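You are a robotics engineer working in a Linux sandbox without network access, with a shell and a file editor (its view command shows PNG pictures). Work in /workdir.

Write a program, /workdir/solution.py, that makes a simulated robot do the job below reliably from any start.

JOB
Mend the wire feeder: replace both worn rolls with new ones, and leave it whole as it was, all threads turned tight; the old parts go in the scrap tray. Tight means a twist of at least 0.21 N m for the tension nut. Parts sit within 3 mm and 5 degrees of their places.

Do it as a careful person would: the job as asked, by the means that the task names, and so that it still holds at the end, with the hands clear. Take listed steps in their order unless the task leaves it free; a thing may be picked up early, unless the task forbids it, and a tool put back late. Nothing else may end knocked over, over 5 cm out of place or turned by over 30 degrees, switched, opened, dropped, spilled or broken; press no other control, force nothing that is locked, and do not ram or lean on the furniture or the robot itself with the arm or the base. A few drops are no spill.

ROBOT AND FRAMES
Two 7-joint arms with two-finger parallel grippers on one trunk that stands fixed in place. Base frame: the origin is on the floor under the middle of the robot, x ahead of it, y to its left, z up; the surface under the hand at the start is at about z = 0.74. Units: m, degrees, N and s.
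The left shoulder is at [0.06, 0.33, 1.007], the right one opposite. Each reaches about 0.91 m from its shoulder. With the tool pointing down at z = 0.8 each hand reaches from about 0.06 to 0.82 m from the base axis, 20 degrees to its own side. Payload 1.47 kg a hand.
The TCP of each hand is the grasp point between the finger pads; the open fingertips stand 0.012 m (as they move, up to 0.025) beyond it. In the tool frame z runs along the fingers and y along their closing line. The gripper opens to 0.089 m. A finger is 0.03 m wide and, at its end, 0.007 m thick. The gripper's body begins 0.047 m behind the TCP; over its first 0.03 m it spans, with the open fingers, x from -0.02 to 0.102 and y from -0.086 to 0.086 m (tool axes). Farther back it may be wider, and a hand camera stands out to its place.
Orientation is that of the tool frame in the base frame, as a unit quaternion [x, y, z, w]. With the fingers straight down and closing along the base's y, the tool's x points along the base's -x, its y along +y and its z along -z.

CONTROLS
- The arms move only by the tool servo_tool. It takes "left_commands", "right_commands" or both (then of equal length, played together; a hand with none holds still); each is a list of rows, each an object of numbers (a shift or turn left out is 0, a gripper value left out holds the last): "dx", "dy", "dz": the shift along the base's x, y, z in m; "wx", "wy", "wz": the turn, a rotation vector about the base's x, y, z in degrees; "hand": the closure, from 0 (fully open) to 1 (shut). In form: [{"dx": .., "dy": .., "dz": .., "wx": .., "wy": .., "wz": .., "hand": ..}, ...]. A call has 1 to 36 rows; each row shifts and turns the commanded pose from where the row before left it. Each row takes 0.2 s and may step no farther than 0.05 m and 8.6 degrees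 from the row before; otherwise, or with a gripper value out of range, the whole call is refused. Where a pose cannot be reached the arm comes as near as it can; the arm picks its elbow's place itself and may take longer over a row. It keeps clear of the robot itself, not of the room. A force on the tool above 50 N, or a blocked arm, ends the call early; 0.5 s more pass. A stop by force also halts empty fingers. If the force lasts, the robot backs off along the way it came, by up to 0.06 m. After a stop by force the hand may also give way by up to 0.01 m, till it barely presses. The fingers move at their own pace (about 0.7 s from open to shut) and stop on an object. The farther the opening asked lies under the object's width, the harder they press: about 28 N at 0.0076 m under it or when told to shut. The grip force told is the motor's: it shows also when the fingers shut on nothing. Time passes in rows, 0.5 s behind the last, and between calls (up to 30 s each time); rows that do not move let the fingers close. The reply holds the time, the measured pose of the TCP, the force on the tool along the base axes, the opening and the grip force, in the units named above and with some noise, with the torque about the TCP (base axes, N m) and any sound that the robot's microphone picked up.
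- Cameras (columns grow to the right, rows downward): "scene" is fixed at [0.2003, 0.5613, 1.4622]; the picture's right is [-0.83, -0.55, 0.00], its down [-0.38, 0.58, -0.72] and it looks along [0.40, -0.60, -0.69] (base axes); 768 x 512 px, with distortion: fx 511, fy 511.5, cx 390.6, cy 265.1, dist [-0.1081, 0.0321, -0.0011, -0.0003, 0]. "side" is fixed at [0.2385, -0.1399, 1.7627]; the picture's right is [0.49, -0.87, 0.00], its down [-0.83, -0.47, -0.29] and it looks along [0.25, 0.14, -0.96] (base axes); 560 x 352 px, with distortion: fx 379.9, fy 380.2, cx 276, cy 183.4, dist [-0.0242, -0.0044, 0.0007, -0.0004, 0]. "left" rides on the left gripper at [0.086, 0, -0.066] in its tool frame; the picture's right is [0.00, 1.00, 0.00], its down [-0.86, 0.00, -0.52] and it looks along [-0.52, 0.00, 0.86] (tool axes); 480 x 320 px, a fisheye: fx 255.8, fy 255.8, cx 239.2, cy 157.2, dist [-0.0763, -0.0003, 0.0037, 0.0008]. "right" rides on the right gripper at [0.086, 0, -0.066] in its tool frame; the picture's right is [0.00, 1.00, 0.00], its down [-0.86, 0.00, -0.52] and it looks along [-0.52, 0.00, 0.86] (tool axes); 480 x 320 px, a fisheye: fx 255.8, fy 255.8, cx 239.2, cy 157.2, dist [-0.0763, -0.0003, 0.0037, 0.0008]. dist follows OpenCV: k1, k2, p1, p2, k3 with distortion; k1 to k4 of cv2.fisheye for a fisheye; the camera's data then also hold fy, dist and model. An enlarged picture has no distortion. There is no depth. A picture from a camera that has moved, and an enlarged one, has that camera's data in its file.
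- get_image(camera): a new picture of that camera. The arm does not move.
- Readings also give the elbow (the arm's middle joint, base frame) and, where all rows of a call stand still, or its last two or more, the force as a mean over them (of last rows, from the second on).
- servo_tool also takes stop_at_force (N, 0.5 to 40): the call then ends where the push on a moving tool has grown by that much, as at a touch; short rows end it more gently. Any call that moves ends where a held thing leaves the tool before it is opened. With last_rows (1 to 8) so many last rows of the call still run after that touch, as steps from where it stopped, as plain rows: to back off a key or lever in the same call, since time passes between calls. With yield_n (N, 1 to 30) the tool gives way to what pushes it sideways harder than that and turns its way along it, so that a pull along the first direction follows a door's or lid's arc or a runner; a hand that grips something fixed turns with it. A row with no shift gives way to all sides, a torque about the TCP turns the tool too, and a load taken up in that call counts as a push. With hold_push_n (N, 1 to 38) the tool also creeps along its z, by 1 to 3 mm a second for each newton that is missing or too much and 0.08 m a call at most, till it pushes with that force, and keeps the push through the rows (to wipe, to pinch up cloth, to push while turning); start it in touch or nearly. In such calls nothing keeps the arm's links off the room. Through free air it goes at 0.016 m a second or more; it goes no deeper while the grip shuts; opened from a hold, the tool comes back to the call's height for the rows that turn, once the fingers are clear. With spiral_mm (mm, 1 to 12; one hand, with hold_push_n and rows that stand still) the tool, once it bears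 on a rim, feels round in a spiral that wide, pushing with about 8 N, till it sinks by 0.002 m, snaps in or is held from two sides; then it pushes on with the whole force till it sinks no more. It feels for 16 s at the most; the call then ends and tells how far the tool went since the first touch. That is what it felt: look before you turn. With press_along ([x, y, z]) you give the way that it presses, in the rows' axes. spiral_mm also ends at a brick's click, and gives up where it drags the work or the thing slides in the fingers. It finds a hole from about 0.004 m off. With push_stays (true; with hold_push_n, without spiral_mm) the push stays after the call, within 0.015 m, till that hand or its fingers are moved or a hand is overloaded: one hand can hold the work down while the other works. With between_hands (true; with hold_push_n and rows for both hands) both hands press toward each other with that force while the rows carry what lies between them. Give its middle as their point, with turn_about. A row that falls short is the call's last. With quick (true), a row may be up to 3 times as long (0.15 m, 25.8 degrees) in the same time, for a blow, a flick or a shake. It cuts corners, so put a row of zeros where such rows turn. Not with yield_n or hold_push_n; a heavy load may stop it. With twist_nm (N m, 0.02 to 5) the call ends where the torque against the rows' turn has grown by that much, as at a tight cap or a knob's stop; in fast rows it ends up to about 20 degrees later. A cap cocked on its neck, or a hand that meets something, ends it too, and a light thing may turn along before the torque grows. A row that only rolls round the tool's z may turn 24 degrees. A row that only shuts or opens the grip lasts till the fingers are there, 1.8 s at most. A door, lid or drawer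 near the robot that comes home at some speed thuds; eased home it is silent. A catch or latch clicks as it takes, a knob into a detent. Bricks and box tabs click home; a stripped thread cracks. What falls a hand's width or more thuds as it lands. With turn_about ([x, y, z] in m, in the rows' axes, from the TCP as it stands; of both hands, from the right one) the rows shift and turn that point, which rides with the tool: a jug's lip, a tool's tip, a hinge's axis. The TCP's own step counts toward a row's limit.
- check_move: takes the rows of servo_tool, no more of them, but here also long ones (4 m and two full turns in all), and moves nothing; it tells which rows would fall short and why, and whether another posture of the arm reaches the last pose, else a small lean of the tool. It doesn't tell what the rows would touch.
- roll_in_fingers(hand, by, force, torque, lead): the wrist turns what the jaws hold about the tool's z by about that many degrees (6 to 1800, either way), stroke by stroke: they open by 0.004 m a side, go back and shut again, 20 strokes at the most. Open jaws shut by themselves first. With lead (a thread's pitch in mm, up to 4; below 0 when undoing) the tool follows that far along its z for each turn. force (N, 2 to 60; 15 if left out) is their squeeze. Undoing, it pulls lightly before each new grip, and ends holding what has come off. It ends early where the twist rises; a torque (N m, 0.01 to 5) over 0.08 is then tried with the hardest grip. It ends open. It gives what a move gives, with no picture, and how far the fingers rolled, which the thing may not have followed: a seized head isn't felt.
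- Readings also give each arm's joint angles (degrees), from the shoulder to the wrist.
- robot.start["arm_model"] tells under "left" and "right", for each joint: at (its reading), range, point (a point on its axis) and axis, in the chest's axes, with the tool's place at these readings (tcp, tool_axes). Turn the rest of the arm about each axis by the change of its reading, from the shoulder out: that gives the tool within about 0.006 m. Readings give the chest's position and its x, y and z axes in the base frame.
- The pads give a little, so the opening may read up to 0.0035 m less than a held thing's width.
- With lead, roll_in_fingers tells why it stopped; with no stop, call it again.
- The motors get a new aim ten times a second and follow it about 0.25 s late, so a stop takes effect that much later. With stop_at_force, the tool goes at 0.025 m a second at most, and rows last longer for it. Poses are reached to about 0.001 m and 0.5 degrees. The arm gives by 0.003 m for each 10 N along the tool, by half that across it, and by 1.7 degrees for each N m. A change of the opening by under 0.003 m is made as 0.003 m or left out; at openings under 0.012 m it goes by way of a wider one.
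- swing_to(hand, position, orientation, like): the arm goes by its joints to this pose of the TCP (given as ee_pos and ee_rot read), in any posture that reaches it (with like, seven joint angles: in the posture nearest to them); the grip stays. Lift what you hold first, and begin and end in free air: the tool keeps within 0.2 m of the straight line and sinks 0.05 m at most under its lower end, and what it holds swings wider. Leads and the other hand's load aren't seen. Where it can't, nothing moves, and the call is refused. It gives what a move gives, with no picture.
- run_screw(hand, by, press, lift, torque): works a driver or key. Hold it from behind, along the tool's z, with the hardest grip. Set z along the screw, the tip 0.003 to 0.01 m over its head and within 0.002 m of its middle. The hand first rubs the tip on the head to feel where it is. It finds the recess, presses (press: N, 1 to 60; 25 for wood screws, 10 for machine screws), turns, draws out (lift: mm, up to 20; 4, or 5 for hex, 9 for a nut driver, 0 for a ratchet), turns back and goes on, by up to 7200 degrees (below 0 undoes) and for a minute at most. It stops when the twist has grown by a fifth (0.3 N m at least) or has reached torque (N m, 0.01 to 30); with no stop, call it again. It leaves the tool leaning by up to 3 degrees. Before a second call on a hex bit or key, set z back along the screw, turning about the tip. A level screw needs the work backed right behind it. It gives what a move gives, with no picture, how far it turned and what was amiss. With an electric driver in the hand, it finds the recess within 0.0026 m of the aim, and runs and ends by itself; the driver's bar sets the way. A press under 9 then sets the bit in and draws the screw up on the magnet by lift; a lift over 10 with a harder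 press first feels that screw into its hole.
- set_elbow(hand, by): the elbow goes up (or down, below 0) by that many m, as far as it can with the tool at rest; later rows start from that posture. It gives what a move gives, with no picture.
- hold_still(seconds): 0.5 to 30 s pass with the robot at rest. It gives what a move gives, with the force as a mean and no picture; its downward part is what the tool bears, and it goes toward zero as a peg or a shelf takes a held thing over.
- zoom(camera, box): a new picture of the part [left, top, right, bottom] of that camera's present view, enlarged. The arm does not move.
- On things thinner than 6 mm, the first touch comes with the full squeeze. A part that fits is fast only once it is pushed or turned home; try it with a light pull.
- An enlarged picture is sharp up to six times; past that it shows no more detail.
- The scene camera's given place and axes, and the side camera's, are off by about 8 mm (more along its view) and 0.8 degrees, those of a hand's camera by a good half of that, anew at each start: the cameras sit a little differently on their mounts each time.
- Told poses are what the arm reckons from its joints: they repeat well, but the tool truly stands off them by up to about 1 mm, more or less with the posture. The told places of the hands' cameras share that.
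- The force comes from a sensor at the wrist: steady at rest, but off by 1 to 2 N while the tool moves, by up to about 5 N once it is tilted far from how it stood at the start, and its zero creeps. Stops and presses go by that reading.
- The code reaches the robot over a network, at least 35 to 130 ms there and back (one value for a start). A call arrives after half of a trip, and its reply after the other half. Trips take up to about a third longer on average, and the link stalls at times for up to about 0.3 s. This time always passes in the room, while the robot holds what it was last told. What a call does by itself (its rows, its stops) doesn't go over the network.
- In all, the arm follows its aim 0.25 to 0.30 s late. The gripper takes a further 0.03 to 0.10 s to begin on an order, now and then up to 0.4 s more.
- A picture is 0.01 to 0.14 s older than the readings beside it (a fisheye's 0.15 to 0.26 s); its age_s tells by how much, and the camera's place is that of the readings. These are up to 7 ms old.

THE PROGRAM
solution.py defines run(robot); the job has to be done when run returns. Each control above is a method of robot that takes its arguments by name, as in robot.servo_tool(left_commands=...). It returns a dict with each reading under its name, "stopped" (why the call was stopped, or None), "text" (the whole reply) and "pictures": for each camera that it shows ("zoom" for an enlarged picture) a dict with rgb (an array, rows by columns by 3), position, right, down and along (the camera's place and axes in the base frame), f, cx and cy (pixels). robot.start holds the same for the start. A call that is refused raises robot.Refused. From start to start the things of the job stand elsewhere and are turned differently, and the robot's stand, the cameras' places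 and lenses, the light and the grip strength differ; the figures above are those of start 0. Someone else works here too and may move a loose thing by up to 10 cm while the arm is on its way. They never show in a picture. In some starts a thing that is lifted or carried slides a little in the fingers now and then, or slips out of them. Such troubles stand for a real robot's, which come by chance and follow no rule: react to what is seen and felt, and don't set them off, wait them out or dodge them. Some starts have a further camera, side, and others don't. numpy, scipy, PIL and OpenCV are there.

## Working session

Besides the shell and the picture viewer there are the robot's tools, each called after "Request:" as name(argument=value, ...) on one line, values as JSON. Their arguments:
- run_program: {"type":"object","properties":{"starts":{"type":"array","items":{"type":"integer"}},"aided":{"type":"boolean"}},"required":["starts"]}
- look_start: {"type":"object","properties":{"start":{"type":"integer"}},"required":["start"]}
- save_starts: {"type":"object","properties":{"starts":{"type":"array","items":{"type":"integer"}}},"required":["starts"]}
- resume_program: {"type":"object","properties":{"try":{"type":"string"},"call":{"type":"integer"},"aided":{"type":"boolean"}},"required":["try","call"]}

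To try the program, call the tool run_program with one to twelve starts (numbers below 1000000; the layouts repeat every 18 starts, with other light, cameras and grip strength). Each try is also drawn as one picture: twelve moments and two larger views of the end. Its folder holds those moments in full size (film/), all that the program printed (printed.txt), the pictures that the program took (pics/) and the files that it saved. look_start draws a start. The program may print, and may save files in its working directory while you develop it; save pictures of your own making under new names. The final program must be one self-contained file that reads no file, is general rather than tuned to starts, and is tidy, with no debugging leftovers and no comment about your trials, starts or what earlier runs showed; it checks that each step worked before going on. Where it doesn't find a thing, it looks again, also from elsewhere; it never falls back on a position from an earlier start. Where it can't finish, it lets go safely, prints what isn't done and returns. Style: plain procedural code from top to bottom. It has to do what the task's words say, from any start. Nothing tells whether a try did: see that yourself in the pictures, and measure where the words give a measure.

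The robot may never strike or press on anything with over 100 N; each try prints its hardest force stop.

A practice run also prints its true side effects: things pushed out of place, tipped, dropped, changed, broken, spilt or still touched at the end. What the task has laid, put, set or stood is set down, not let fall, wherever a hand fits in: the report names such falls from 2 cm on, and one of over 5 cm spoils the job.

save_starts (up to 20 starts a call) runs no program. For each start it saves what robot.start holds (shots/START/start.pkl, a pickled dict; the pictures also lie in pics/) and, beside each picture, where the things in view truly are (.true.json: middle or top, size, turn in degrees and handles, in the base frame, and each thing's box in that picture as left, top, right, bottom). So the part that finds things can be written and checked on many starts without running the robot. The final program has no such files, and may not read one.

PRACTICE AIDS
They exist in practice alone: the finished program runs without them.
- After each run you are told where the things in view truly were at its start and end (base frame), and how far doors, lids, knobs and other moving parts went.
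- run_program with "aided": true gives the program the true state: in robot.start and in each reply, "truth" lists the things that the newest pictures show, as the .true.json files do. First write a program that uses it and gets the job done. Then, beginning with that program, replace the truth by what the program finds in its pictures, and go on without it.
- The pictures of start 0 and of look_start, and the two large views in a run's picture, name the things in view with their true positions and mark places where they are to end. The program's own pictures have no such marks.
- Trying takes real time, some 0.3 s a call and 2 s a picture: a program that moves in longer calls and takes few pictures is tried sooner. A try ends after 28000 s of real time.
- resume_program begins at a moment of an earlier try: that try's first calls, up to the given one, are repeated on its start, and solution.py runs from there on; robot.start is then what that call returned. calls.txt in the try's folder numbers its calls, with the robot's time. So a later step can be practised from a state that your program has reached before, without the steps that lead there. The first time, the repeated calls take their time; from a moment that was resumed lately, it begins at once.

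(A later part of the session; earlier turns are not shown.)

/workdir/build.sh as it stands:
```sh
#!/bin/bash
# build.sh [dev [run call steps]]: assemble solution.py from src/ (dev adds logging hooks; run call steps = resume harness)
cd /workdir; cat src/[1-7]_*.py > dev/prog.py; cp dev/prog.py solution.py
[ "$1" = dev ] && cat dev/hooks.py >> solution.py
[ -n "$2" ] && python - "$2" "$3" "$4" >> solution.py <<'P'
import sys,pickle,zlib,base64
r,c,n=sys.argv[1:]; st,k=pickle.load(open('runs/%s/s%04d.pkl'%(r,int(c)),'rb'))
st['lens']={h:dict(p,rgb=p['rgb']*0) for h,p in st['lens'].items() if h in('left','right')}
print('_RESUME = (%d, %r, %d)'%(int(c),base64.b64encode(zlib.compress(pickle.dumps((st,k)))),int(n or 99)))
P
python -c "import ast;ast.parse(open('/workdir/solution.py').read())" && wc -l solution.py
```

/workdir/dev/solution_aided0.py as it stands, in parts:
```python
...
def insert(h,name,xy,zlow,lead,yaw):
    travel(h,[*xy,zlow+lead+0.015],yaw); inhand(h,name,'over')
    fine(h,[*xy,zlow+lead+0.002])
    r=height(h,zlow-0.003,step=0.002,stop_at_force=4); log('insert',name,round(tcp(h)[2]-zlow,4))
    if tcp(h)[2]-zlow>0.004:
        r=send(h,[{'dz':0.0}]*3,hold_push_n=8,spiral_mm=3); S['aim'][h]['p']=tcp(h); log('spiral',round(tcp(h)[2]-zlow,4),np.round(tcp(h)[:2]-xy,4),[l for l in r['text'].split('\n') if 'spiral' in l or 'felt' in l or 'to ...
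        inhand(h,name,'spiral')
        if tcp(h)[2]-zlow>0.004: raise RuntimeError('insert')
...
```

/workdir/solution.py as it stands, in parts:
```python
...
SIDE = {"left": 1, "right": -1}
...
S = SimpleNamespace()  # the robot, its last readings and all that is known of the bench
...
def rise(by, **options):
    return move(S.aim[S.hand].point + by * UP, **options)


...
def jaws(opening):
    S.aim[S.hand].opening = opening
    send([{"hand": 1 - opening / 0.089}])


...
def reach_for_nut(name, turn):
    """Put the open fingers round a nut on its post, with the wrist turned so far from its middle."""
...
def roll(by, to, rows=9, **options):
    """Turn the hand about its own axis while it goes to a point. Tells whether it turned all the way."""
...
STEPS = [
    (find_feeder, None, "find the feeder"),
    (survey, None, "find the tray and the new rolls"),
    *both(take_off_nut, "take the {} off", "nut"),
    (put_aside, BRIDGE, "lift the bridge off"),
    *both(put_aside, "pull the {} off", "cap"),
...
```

Request:
run_program(starts=[7211,7212,7213,7214,7215,7216,7217,7218,7219,7220,7221,7222])

```text
start 7211: the program ran to its end; ended at 1377 s after 978 calls; force stops 0; side effects: none; picture: runs/046_start7211/film.png
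truly, at the start (base frame, m): new roll middle [0.658, 0.341, 0.747], turned 51.0 degrees; new roll middle [0.433, 0.252, 0.747], turned 137.0 degrees; pressure bridge middle [0.531, 0.05, 0.821], turned -90.0 degrees; roll cap middle [0.515, 0.09, 0.817], turned -90.0 degrees; roll cap middle [0.515, 0.01, 0.817], turned -90.0 degrees; tension nut middle [0.507, 0.142, 0.844], turned -90.0 degrees; tension nut middle [0.507, -0.042, 0.844], turned -90.0 degrees; worn roll middle [0.515, 0.09, 0.801], turned -90.0 degrees; worn roll middle [0.515, 0.01, 0.801], turned -90.0 degrees; scrap top [0.515, -0.233, 0.744], turned -112.0 degrees; scrap tray middle [0.515, -0.233, 0.757], turned -112.0 degrees
truly, at the end (base frame, m): new roll middle [0.515, 0.011, 0.801], turned 30.0 degrees; new roll middle [0.515, 0.09, 0.801], turned 150.0 degrees; pressure bridge middle [0.531, 0.05, 0.821], turned -90.0 degrees; roll cap middle [0.515, 0.09, 0.817], turned 165.0 degrees; roll cap middle [0.515, 0.01, 0.817], turned -76.0 degrees; tension nut middle [0.507, 0.142, 0.844], turned -108.0 degrees; tension nut middle [0.507, -0.042, 0.844], turned -160.0 degrees; worn roll middle [0.501, -0.262, 0.751], turned 68.0 degrees; worn roll middle [0.524, -0.206, 0.751], turned 68.0 degrees; scrap top [0.515, -0.233, 0.744], turned -112.0 degrees; scrap tray middle [0.515, -0.233, 0.757], turned -112.0 degrees
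Both rolls are replaced, the feeder is whole and its nuts are tight.

start 7212: the program ran to its end; ended at 1526 s after 1074 calls; force stops 0; side effects: none; picture: runs/046_start7212/film.png
truly, at the start (base frame, m): new roll middle [0.674, 0.251, 0.747], turned -110.0 degrees; new roll middle [0.703, 0.334, 0.747], turned -4.0 degrees; pressure bridge middle [0.681, 0.0, 0.821], turned -90.0 degrees; roll cap middle [0.665, 0.04, 0.817], turned -90.0 degrees; tension nut middle [0.657, 0.092, 0.844], turned -90.0 degrees; tension nut middle [0.657, -0.092, 0.844], turned -90.0 degrees; worn roll middle [0.665, 0.04, 0.801], turned -90.0 degrees; worn roll middle [0.665, -0.04, 0.801], turned -90.0 degrees; scrap top [0.592, -0.217, 0.744], turned -60.0 degrees; scrap tray middle [0.592, -0.217, 0.757], turned -60.0 degrees
truly, at the end (base frame, m): new roll middle [0.665, 0.039, 0.801], turned -90.0 degrees; new roll middle [0.665, -0.04, 0.801], turned -90.0 degrees; pressure bridge middle [0.682, 0.0, 0.821], turned -90.0 degrees; roll cap middle [0.665, 0.04, 0.817], turned 0.0 degrees; roll cap middle [0.665, -0.04, 0.817], turned 0.0 degrees; tension nut middle [0.657, 0.092, 0.844], turned 165.0 degrees; tension nut middle [0.657, -0.092, 0.844], turned 85.0 degrees; worn roll middle [0.574, -0.192, 0.751], turned -60.0 degrees; worn roll middle [0.605, -0.244, 0.751], turned -62.0 degrees; scrap top [0.592, -0.217, 0.744], turned -60.0 degrees
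Trying again: the left worn roll slipped out of the fingers.
Both rolls are replaced, the feeder is whole and its nuts are tight.

start 7213: the program ran to its end; ended at 1565 s after 1135 calls; force stops 0; side effects: none; picture: runs/046_start7213/film.png
truly, at the start (base frame, m): new roll middle [0.512, 0.291, 0.747], turned -28.0 degrees; new roll middle [0.484, 0.174, 0.747], turned -179.0 degrees; pressure bridge middle [0.531, 0.0, 0.821], turned -90.0 degrees; tension nut middle [0.507, 0.092, 0.844], turned -90.0 degrees; tension nut middle [0.507, -0.092, 0.844], turned -90.0 degrees; worn roll middle [0.515, 0.04, 0.801], turned -90.0 degrees; worn roll middle [0.515, -0.04, 0.801], turned -90.0 degrees; scrap top [0.502, -0.281, 0.744], turned -94.0 degrees; scrap tray middle [0.502, -0.281, 0.757], turned -94.0 degrees
truly, at the end (base frame, m): new roll middle [0.515, -0.04, 0.801], turned 150.0 degrees; new roll middle [0.515, 0.04, 0.801], turned 150.0 degrees; pressure bridge middle [0.531, 0.0, 0.821], turned -90.0 degrees; roll cap middle [0.515, 0.04, 0.817], turned 90.0 degrees; roll cap middle [0.515, -0.04, 0.817], turned 0.0 degrees; tension nut middle [0.507, 0.092, 0.844], turned -127.0 degrees; tension nut middle [0.507, -0.092, 0.844], turned 165.0 degrees; worn roll middle [0.5, -0.312, 0.751], turned -88.0 degrees; worn roll middle [0.504, -0.252, 0.751], turned 86.0 degrees; scrap top [0.502, -0.281, 0.744], turned -94.0 degrees; scrap tray middle [0.502, -0.281, 0.757], turned -94.0 degrees
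Trying again: the pressure bridge slipped out of the fingers.
Trying again: the pressure bridge doesn't go on.
Both rolls are replaced, the feeder is whole and its nuts are tight.

start 7214: the program ran to its end; ended at 1461 s after 1034 calls; force stops 0; side effects: none; picture: runs/046_start7214/film.png
truly, at the start (base frame, m): new roll middle [0.747, 0.199, 0.747], turned 15.0 degrees; new roll middle [0.496, 0.247, 0.747], turned -57.0 degrees; pressure bridge middle [0.631, 0.05, 0.821], turned -90.0 degrees; roll cap middle [0.615, 0.09, 0.817], turned -90.0 degrees; roll cap middle [0.615, 0.01, 0.817], turned -90.0 degrees; tension nut middle [0.607, 0.142, 0.844], turned -90.0 degrees; tension nut middle [0.607, -0.042, 0.844], turned -90.0 degrees; worn roll middle [0.615, 0.09, 0.801], turned -90.0 degrees; worn roll middle [0.615, 0.01, 0.801], turned -90.0 degrees; scrap top [0.566, -0.172, 0.744], turned -115.0 degrees; scrap tray middle [0.566, -0.172, 0.757], turned -115.0 degrees
truly, at the end (base frame, m): new roll middle [0.615, 0.01, 0.801], turned -90.0 degrees; new roll middle [0.615, 0.09, 0.801], turned -30.0 degrees; pressure bridge middle [0.631, 0.05, 0.821], turned -90.0 degrees; roll cap middle [0.615, 0.09, 0.817], turned 90.0 degrees; roll cap middle [0.615, 0.01, 0.817], turned 0.0 degrees; tension nut middle [0.607, 0.142, 0.844], turned 68.0 degrees; tension nut middle [0.607, -0.042, 0.844], turned 65.0 degrees; worn roll middle [0.578, -0.147, 0.751], turned 65.0 degrees; worn roll middle [0.551, -0.199, 0.751], turned 65.0 degrees; scrap top [0.566, -0.172, 0.744], turned -115.0 degrees
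Both rolls are replaced, the feeder is whole and its nuts are tight.

start 7215: the program ran to its end; ended at 1450 s after 1041 calls; force stops 0; side effects: none; picture: runs/046_start7215/film.png
truly, at the start (base frame, m): new roll middle [0.632, 0.06, 0.747], turned 94.0 degrees; new roll middle [0.376, -0.186, 0.747], turned 126.0 degrees; pressure bridge middle [0.531, -0.1, 0.821], turned -90.0 degrees; roll cap middle [0.515, -0.06, 0.817], turned -90.0 degrees; roll cap middle [0.515, -0.14, 0.817], turned -90.0 degrees; tension nut middle [0.507, -0.008, 0.844], turned -90.0 degrees; tension nut middle [0.507, -0.192, 0.844], turned -90.0 degrees; worn roll middle [0.515, -0.06, 0.801], turned -90.0 degrees; worn roll middle [0.515, -0.14, 0.801], turned -90.0 degrees; scrap top [0.62, -0.399, 0.744], turned -70.0 degrees; scrap tray middle [0.62, -0.399, 0.757], turned -70.0 degrees
truly, at the end (base frame, m): new roll middle [0.515, -0.14, 0.801], turned -30.0 degrees; new roll middle [0.515, -0.06, 0.801], turned 149.0 degrees; pressure bridge middle [0.531, -0.1, 0.821], turned -90.0 degrees; roll cap middle [0.515, -0.06, 0.817], turned 60.0 degrees; roll cap middle [0.515, -0.14, 0.817], turned 1.0 degrees; tension nut middle [0.507, -0.008, 0.844], turned -86.0 degrees; tension nut middle [0.507, -0.192, 0.844], turned -124.0 degrees; worn roll middle [0.607, -0.37, 0.751], turned -70.0 degrees; worn roll middle [0.628, -0.428, 0.751], turned -70.0 degrees; scrap top [0.62, -0.399, 0.744], turned -70.0 degrees; scrap tray middle [0.62, -0.399, 0.757], turned -70.0 degrees
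Trying again: the left nut isn't where it was.
Both rolls are replaced, the feeder is whole and its nuts are tight.

start 7216: the program ran to its end; ended at 1407 s after 1012 calls; force stops 0; side effects: none; picture: runs/046_start7216/film.png
truly, at the start (base frame, m): new roll middle [0.446, 0.006, 0.747], turned -51.0 degrees; new roll middle [0.528, 0.063, 0.747], turned -14.0 degrees; pressure bridge middle [0.631, -0.1, 0.821], turned -90.0 degrees; roll cap middle [0.615, -0.06, 0.817], turned -90.0 degrees; roll cap middle [0.615, -0.14, 0.817], turned -90.0 degrees; tension nut middle [0.607, -0.008, 0.844], turned -90.0 degrees; tension nut middle [0.607, -0.192, 0.844], turned -90.0 degrees; worn roll middle [0.615, -0.06, 0.801], turned -90.0 degrees; worn roll middle [0.615, -0.14, 0.801], turned -90.0 degrees; scrap top [0.671, -0.387, 0.744], turned -69.0 degrees; scrap tray middle [0.671, -0.387, 0.757], turned -69.0 degrees
truly, at the end (base frame, m): new roll middle [0.616, -0.06, 0.801], turned -90.0 degrees; new roll middle [0.615, -0.14, 0.801], turned 151.0 degrees; pressure bridge middle [0.631, -0.1, 0.821], turned -90.0 degrees; roll cap middle [0.615, -0.06, 0.817], turned 0.0 degrees; roll cap middle [0.615, -0.14, 0.817], turned -60.0 degrees; tension nut middle [0.607, -0.008, 0.844], turned 157.0 degrees; tension nut middle [0.607, -0.192, 0.844], turned 100.0 degrees; worn roll middle [0.658, -0.359, 0.751], turned -70.0 degrees; worn roll middle [0.679, -0.416, 0.751], turned -70.0 degrees; scrap top [0.671, -0.387, 0.744], turned -69.0 degrees
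Both rolls are replaced, the feeder is whole and its nuts are tight.

start 7217: the program ran to its end; ended at 1467 s after 1060 calls; force stops 0; side effects: none; picture: runs/046_start7217/film.png
truly, at the start (base frame, m): new roll middle [0.622, 0.149, 0.747], turned 36.0 degrees; new roll middle [0.44, 0.097, 0.747], turned 131.0 degrees; pressure bridge middle [0.581, -0.05, 0.821], turned -90.0 degrees; roll cap middle [0.565, -0.01, 0.817], turned -90.0 degrees; roll cap middle [0.565, -0.09, 0.817], turned -90.0 degrees; tension nut middle [0.557, 0.042, 0.844], turned -90.0 degrees; tension nut middle [0.557, -0.142, 0.844], turned -90.0 degrees; worn roll middle [0.565, -0.01, 0.801], turned -90.0 degrees; worn roll middle [0.565, -0.09, 0.801], turned -90.0 degrees; scrap top [0.536, -0.307, 0.744], turned -118.0 degrees; scrap tray middle [0.536, -0.307, 0.757], turned -118.0 degrees
truly, at the end (base frame, m): new roll middle [0.565, -0.09, 0.801], turned -89.0 degrees; new roll middle [0.565, -0.01, 0.801], turned -90.0 degrees; pressure bridge middle [0.581, -0.05, 0.821], turned -90.0 degrees; roll cap middle [0.565, -0.01, 0.817], turned 178.0 degrees; roll cap middle [0.565, -0.09, 0.817], turned -60.0 degrees; tension nut middle [0.557, 0.042, 0.844], turned 156.0 degrees; tension nut middle [0.557, -0.142, 0.844], turned 141.0 degrees; worn roll middle [0.52, -0.334, 0.751], turned -118.0 degrees; worn roll middle [0.549, -0.28, 0.751], turned 62.0 degrees; scrap top [0.536, -0.307, 0.744], turned -118.0 degrees; scrap tray middle [0.536, -0.307, 0.757], turned -118.0 degrees
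Trying again: the left cap isn't where it was.
Both rolls are replaced, the feeder is whole and its nuts are tight.

start 7218: the program ran to its end; ended at 1510 s after 1088 calls; force stops 0; side effects: none; picture: runs/046_start7218/film.png
truly, at the start (base frame, m): new roll middle [0.434, -0.05, 0.747], turned -115.0 degrees; new roll middle [0.433, 0.267, 0.747], turned -46.0 degrees; pressure bridge middle [0.581, -0.05, 0.821], turned -90.0 degrees; roll cap middle [0.565, -0.01, 0.817], turned -90.0 degrees; roll cap middle [0.565, -0.09, 0.817], turned -90.0 degrees; tension nut middle [0.557, 0.042, 0.844], turned -90.0 degrees; tension nut middle [0.557, -0.142, 0.844], turned -90.0 degrees; worn roll middle [0.565, -0.01, 0.801], turned -90.0 degrees; worn roll middle [0.565, -0.09, 0.801], turned -90.0 degrees; scrap top [0.501, -0.328, 0.744], turned -67.0 degrees; scrap tray middle [0.501, -0.328, 0.757], turned -67.0 degrees
truly, at the end (base frame, m): new roll middle [0.565, -0.01, 0.801], turned 30.0 degrees; new roll middle [0.565, -0.09, 0.801], turned 151.0 degrees; pressure bridge middle [0.581, -0.05, 0.821], turned -90.0 degrees; roll cap middle [0.565, -0.01, 0.817], turned 0.0 degrees; roll cap middle [0.565, -0.09, 0.817], turned 0.0 degrees; tension nut middle [0.557, 0.042, 0.844], turned -121.0 degrees; tension nut middle [0.557, -0.142, 0.844], turned 173.0 degrees; worn roll middle [0.488, -0.3, 0.751], turned 113.0 degrees; worn roll middle [0.512, -0.356, 0.751], turned -71.0 degrees; scrap top [0.501, -0.328, 0.744], turned -67.0 degrees; scrap tray middle [0.501, -0.328, 0.757], turned -67.0 degrees
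Trying again: the pressure bridge slipped out of the fingers.
Both rolls are replaced, the feeder is whole and its nuts are tight.

start 7219: the program ran to its end; ended at 1444 s after 1042 calls; force stops 0; side effects: none; picture: runs/046_start7219/film.png
truly, at the start (base frame, m): new roll middle [0.518, 0.037, 0.747], turned 170.0 degrees; new roll middle [0.638, 0.238, 0.747], turned 86.0 degrees; pressure bridge middle [0.681, 0.05, 0.821], turned -90.0 degrees; roll cap middle [0.665, 0.09, 0.817], turned -90.0 degrees; roll cap middle [0.665, 0.01, 0.817], turned -90.0 degrees; tension nut middle [0.657, 0.142, 0.844], turned -90.0 degrees; tension nut middle [0.657, -0.042, 0.844], turned -90.0 degrees; worn roll middle [0.665, 0.09, 0.801], turned -90.0 degrees; worn roll middle [0.665, 0.01, 0.801], turned -90.0 degrees; scrap top [0.584, -0.214, 0.744], turned -125.0 degrees; scrap tray middle [0.584, -0.214, 0.757], turned -125.0 degrees
truly, at the end (base frame, m): new roll middle [0.665, 0.09, 0.801], turned -149.0 degrees; new roll middle [0.665, 0.01, 0.801], turned -149.0 degrees; pressure bridge middle [0.681, 0.05, 0.821], turned -90.0 degrees; roll cap middle [0.665, 0.09, 0.817], turned 60.0 degrees; roll cap middle [0.665, 0.01, 0.817], turned 135.0 degrees; tension nut middle [0.657, 0.142, 0.844], turned 145.0 degrees; tension nut middle [0.657, -0.042, 0.844], turned 82.0 degrees; worn roll middle [0.564, -0.238, 0.751], turned -125.0 degrees; worn roll middle [0.599, -0.189, 0.751], turned 55.0 degrees; scrap top [0.584, -0.214, 0.744], turned -125.0 degrees
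Both rolls are replaced, the feeder is whole and its nuts are tight.

start 7220: the program ran to its end; ended at 1512 s after 1129 calls; force stops 0; side effects: none; picture: runs/046_start7220/film.png
truly, at the start (base frame, m): new roll middle [0.635, 0.097, 0.747], turned 113.0 degrees; new roll middle [0.369, -0.045, 0.747], turned -113.0 degrees; pressure bridge middle [0.531, -0.05, 0.821], turned -90.0 degrees; roll cap middle [0.515, -0.01, 0.817], turned -90.0 degrees; roll cap middle [0.515, -0.09, 0.817], turned -90.0 degrees; tension nut middle [0.507, 0.042, 0.844], turned -90.0 degrees; tension nut middle [0.507, -0.142, 0.844], turned -90.0 degrees; worn roll middle [0.515, -0.01, 0.801], turned -90.0 degrees; worn roll middle [0.515, -0.09, 0.801], turned -90.0 degrees; scrap top [0.544, -0.349, 0.744], turned -80.0 degrees; scrap tray middle [0.544, -0.349, 0.757], turned -80.0 degrees
truly, at the end (base frame, m): new roll middle [0.515, -0.09, 0.801], turned 150.0 degrees; new roll middle [0.515, -0.01, 0.801], turned 30.0 degrees; pressure bridge middle [0.531, -0.05, 0.821], turned -90.0 degrees; roll cap middle [0.515, -0.01, 0.817], turned 162.0 degrees; roll cap middle [0.515, -0.09, 0.817], turned 75.0 degrees; tension nut middle [0.507, 0.042, 0.844], turned 66.0 degrees; tension nut middle [0.507, -0.142, 0.844], turned 160.0 degrees; worn roll middle [0.537, -0.321, 0.751], turned -81.0 degrees; worn roll middle [0.547, -0.379, 0.751], turned -81.0 degrees; scrap top [0.544, -0.349, 0.744], turned -80.0 degrees; scrap tray middle [0.544, -0.349, 0.757], turned -80.0 degrees
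Trying again: the right nut isn't where it was.
Trying again: the right nut slipped out of the fingers.
Both rolls are replaced, the feeder is whole and its nuts are tight.

start 7221: the program ran to its end; ended at 1485 s after 1024 calls; force stops 0; side effects: none; picture: runs/046_start7221/film.png
truly, at the start (base frame, m): new roll middle [0.557, 0.308, 0.747], turned 132.0 degrees; new roll middle [0.465, 0.123, 0.747], turned -134.0 degrees; pressure bridge middle [0.581, 0.0, 0.821], turned -90.0 degrees; roll cap middle [0.565, 0.04, 0.817], turned -90.0 degrees; roll cap middle [0.565, -0.04, 0.817], turned -90.0 degrees; tension nut middle [0.557, 0.092, 0.844], turned -90.0 degrees; tension nut middle [0.557, -0.092, 0.844], turned -90.0 degrees; worn roll middle [0.565, 0.04, 0.801], turned -90.0 degrees; worn roll middle [0.565, -0.04, 0.801], turned -90.0 degrees; scrap top [0.609, -0.242, 0.744], turned -117.0 degrees; scrap tray middle [0.609, -0.242, 0.757], turned -117.0 degrees; leaflet middle [0.792, 0.137, 0.873], turned -78.0 degrees
truly, at the end (base frame, m): new roll middle [0.565, -0.04, 0.801], turned -30.0 degrees; new roll middle [0.565, 0.04, 0.801], turned -30.0 degrees; pressure bridge middle [0.581, 0.0, 0.821], turned -90.0 degrees; roll cap middle [0.565, 0.04, 0.817], turned -60.0 degrees; roll cap middle [0.565, -0.04, 0.817], turned 14.0 degrees; tension nut middle [0.557, 0.092, 0.844], turned 145.0 degrees; tension nut middle [0.557, -0.092, 0.844], turned 83.0 degrees; worn roll middle [0.593, -0.27, 0.751], turned 63.0 degrees; worn roll middle [0.619, -0.219, 0.751], turned -122.0 degrees; scrap top [0.609, -0.242, 0.744], turned -117.0 degrees
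Both rolls are replaced, the feeder is whole and its nuts are tight.

start 7222: the program ran to its end; ended at 1407 s after 990 calls; force stops 0; side effects: none; picture: runs/046_start7222/film.png
truly, at the start (base frame, m): new roll middle [0.649, 0.323, 0.747], turned -13.0 degrees; new roll middle [0.533, 0.384, 0.747], turned 6.0 degrees; pressure bridge middle [0.531, 0.05, 0.821], turned -90.0 degrees; roll cap middle [0.515, 0.09, 0.817], turned -90.0 degrees; roll cap middle [0.515, 0.01, 0.817], turned -90.0 degrees; tension nut middle [0.507, 0.142, 0.844], turned -90.0 degrees; tension nut middle [0.507, -0.042, 0.844], turned -90.0 degrees; worn roll middle [0.515, 0.09, 0.801], turned -90.0 degrees; worn roll middle [0.515, 0.01, 0.801], turned -90.0 degrees; scrap top [0.595, -0.201, 0.744], turned -82.0 degrees; scrap tray middle [0.595, -0.201, 0.757], turned -82.0 degrees
truly, at the end (base frame, m): new roll middle [0.515, 0.01, 0.801], turned 150.0 degrees; new roll middle [0.515, 0.09, 0.801], turned -150.0 degrees; pressure bridge middle [0.532, 0.05, 0.821], turned -90.0 degrees; roll cap middle [0.515, 0.09, 0.817], turned 74.0 degrees; roll cap middle [0.515, 0.01, 0.817], turned 45.0 degrees; tension nut middle [0.507, 0.142, 0.844], turned 134.0 degrees; tension nut middle [0.507, -0.042, 0.844], turned 176.0 degrees; worn roll middle [0.591, -0.174, 0.751], turned -78.0 degrees; worn roll middle [0.6, -0.233, 0.751], turned 98.0 degrees; scrap top [0.595, -0.201, 0.744], turned -82.0 degrees
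Both rolls are replaced, the feeder is whole and its nuts are tight.
```

View /workdir/runs/045_start7208/film.png

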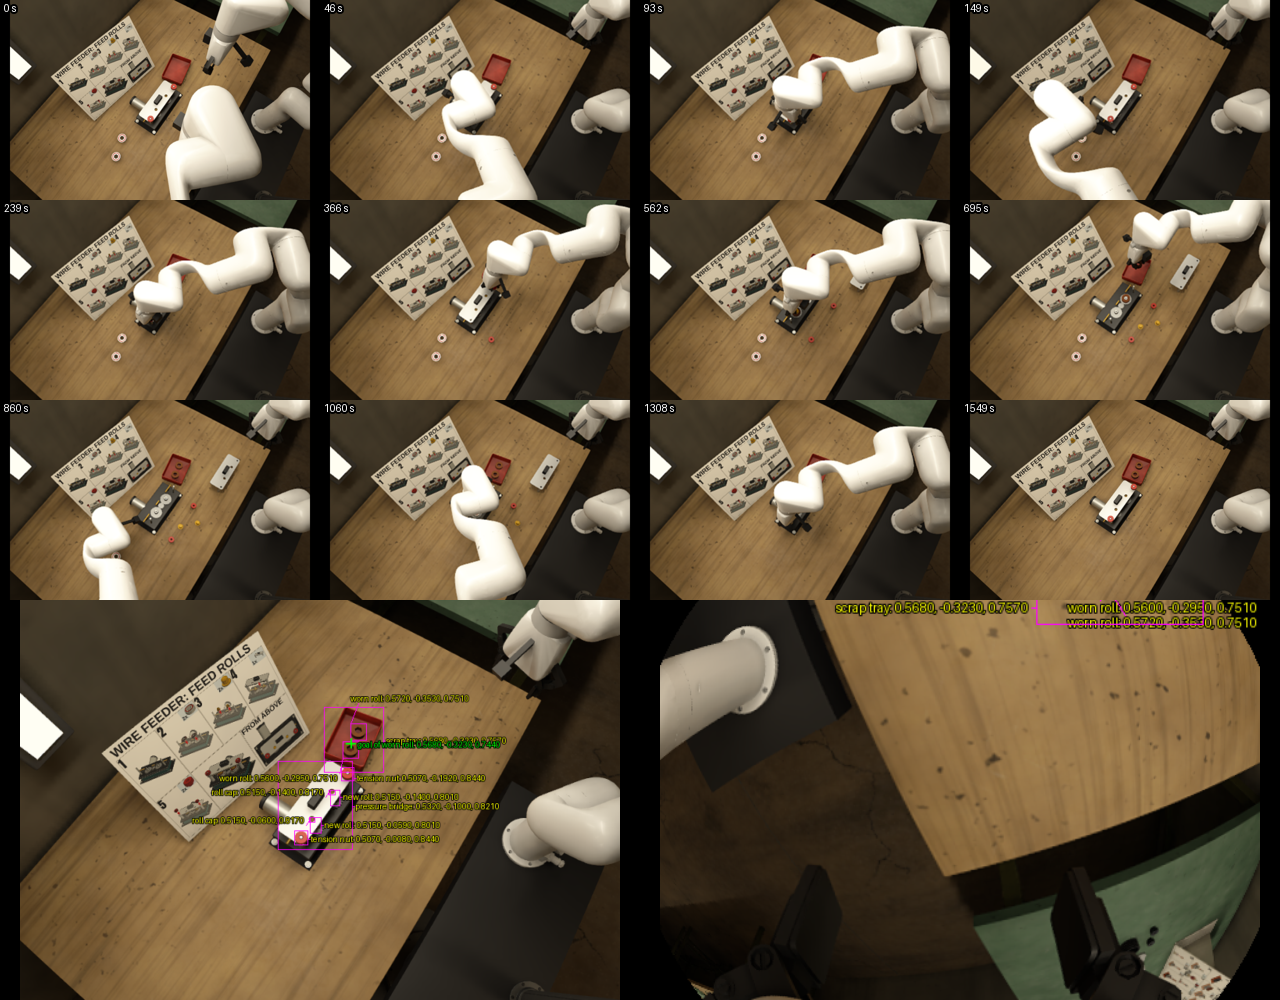

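```bash
cd /workdir; cp solution.py final_solution.py; md5sum solution.py runs/046_start7213/solution.py; cat >> solution.py <<'E'

def x_break(name):
    reach_for_nut(name, -90)
    jaws(0)
    twists = []
    for _ in range(40):
        roll(2, S.aim[S.hand].point, 1)
        twists.append(-S.now[S.hand + "_torque"][2])
    print(name, "undoing twist", twists, "best mean of 3: %.3f" % max(np.convolve(twists, np.ones(3) / 3, "valid")))
    jaws(0.04); rise(0.03)
STEPS[:] = [STEPS[0], (x_break, "left nut", ""), (x_break, "right nut", "")]
E
tail -1 runs/046_start7213/calls.txt
```

```text
ab91ebcb5275912b9a32d0a707535cc8  solution.py
ab91ebcb5275912b9a32d0a707535cc8  runs/046_start7213/solution.py
1135 1564.5 s swing_to
```

Request:
resume_program(try="046_start7213", call=1135)

```text
start 7213: the program crashed; ended at 1580 s after 11 calls; force stops 0; side effects: none; picture: runs/047_start7213/film.png
truly, at the start (base frame, m): new roll middle [0.512, 0.291, 0.747], turned -28.0 degrees; new roll middle [0.484, 0.174, 0.747], turned -179.0 degrees; pressure bridge middle [0.531, 0.0, 0.821], turned -90.0 degrees; tension nut middle [0.507, 0.092, 0.844], turned -90.0 degrees; tension nut middle [0.507, -0.092, 0.844], turned -90.0 degrees; worn roll middle [0.515, 0.04, 0.801], turned -90.0 degrees; worn roll middle [0.515, -0.04, 0.801], turned -90.0 degrees; scrap top [0.502, -0.281, 0.744], turned -94.0 degrees; scrap tray middle [0.502, -0.281, 0.757], turned -94.0 degrees
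truly, at the end (base frame, m): new roll middle [0.515, -0.04, 0.801], turned 150.0 degrees; new roll middle [0.515, 0.04, 0.801], turned 150.0 degrees; pressure bridge middle [0.531, 0.0, 0.821], turned -90.0 degrees; roll cap middle [0.515, 0.04, 0.817], turned 90.0 degrees; roll cap middle [0.515, -0.04, 0.817], turned 0.0 degrees; tension nut middle [0.507, 0.092, 0.844], turned -127.0 degrees; tension nut middle [0.507, -0.092, 0.844], turned 165.0 degrees; worn roll middle [0.5, -0.312, 0.751], turned -88.0 degrees; worn roll middle [0.504, -0.252, 0.751], turned 86.0 degrees; scrap top [0.502, -0.281, 0.744], turned -94.0 degrees; scrap tray middle [0.502, -0.281, 0.757], turned -94.0 degrees; leaflet middle [0.851, -0.012, 0.873], turned -98.0 degrees
Traceback (most recent call last):
  File "solution.py", line 1482, in run
    persist(step, name)
    ~~~~~~~^^^^^^^^^^^^
  File "solution.py", line 1424, in persist
    return step(name) if name else step()
                                   ~~~~^^
  File "solution.py", line 989, in find_feeder
    place = calibrate(nut)
  File "solution.py", line 956, in calibrate
    pic, pose, quality = measure("left nut", level_pose(place, nut[2]), 0.005 if views else 0.008)
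                         ~~~~~~~^^^^^^^^^^^^^^^^^^^^^^^^^^^^^^^^^^^^^^^^^^^^^^^^^^^^^^^^^^^^^^^^^^
  File "solution.py", line 779, in measure
    pic = pic or (picture() if is_large(name) else picture(guess, 0.025 + 3 * spread))
                                                   ~~~~~~~^^^^^^^^^^^^^^^^^^^^^^^^^^^
  File "solution.py", line 595, in picture
    wide = as_taken(S.lens[S.hand], tool_turn(S.hand).apply(mount))
                    ~~~~~~^^^^^^^^
KeyError: 'left'
```

```bash
cd /workdir; cat >> solution.py <<'E'
def x_lens():
    S.lens = {h: S.robot.get_image(camera=h)["pictures"][h] for h in SIDE}
STEPS.insert(0, (x_lens, None, ""))
E
```

```text
(no output)
```

Request:
resume_program(try="046_start7213", call=1135)

```text
start 7213: the program ran to its end; ended at 1808 s after 231 calls; force stops 0; side effects: none; picture: runs/048_start7213/film.png
truly, at the start (base frame, m): new roll middle [0.512, 0.291, 0.747], turned -28.0 degrees; new roll middle [0.484, 0.174, 0.747], turned -179.0 degrees; pressure bridge middle [0.531, 0.0, 0.821], turned -90.0 degrees; tension nut middle [0.507, 0.092, 0.844], turned -90.0 degrees; tension nut middle [0.507, -0.092, 0.844], turned -90.0 degrees; worn roll middle [0.515, 0.04, 0.801], turned -90.0 degrees; worn roll middle [0.515, -0.04, 0.801], turned -90.0 degrees; scrap top [0.502, -0.281, 0.744], turned -94.0 degrees; scrap tray middle [0.502, -0.281, 0.757], turned -94.0 degrees
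truly, at the end (base frame, m): pressure bridge middle [0.531, 0.0, 0.821], turned -90.0 degrees; roll cap middle [0.515, 0.04, 0.817], turned 90.0 degrees; roll cap middle [0.515, -0.04, 0.817], turned 0.0 degrees; tension nut middle [0.507, 0.092, 0.844], turned -69.0 degrees; tension nut middle [0.507, -0.092, 0.844], turned -133.0 degrees; worn roll middle [0.5, -0.312, 0.751], turned -88.0 degrees; worn roll middle [0.504, -0.252, 0.751], turned 86.0 degrees; scrap top [0.502, -0.281, 0.744], turned -94.0 degrees; scrap tray middle [0.502, -0.281, 0.757], turned -94.0 degrees
left nut undoing twist [0.27, 0.26, 0.15, 0.22, 0.22, 0.14, 0.17, 0.15, 0.07, 0.15, 0.23, 0.29, 0.23, 0.26, 0.22, 0.17, 0.17, 0.12, 0.11, 0.17, 0.12, 0.06, 0.1, 0.05, 0.04, 0.01, 0.03, 0.03, 0.04, 0.03, 0.02, 0.02, 0.04, 0.04, 0.03, 0.03, 0.03, 0.04, 0.03, 0.03] best mean of 3: 0.260
right nut undoing twist [0.27, 0.22, 0.22, 0.14, 0.16, 0.1, 0.04, 0.15, 0.23, 0.37, 0.31, 0.29, 0.11, 0.08, 0.17, 0.09, 0.08, 0.08, 0.11, 0.07, 0.07, 0.1, 0.07, 0.06, 0.06, 0.04, 0.04, 0.03, 0.04, 0.03, 0.04, 0.03, 0.03, 0.03, 0.03, 0.04, 0.03, 0.04, 0.05, 0.04] best mean of 3: 0.323
Both rolls are replaced, the feeder is whole and its nuts are tight.
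```

```bash
cd /workdir; ./build.sh; md5sum solution.py final_solution.py runs/046_start7222/solution.py; rm final_solution.py; cat runs/04[56]_start*/printed.txt | sed -E 's/the (left|right|pressure) [a-z ]+ (slipped|isn|doesn)/\2/' | sort | uniq -c
```

```text
1488 solution.py
ab91ebcb5275912b9a32d0a707535cc8  solution.py
ab91ebcb5275912b9a32d0a707535cc8  final_solution.py
ab91ebcb5275912b9a32d0a707535cc8  runs/046_start7222/solution.py
     24 Both rolls are replaced, the feeder is whole and its nuts are tight.
      1 Trying again: doesn't go on.
      6 Trying again: isn't where it was.
      8 Trying again: slipped out of the fingers.
```

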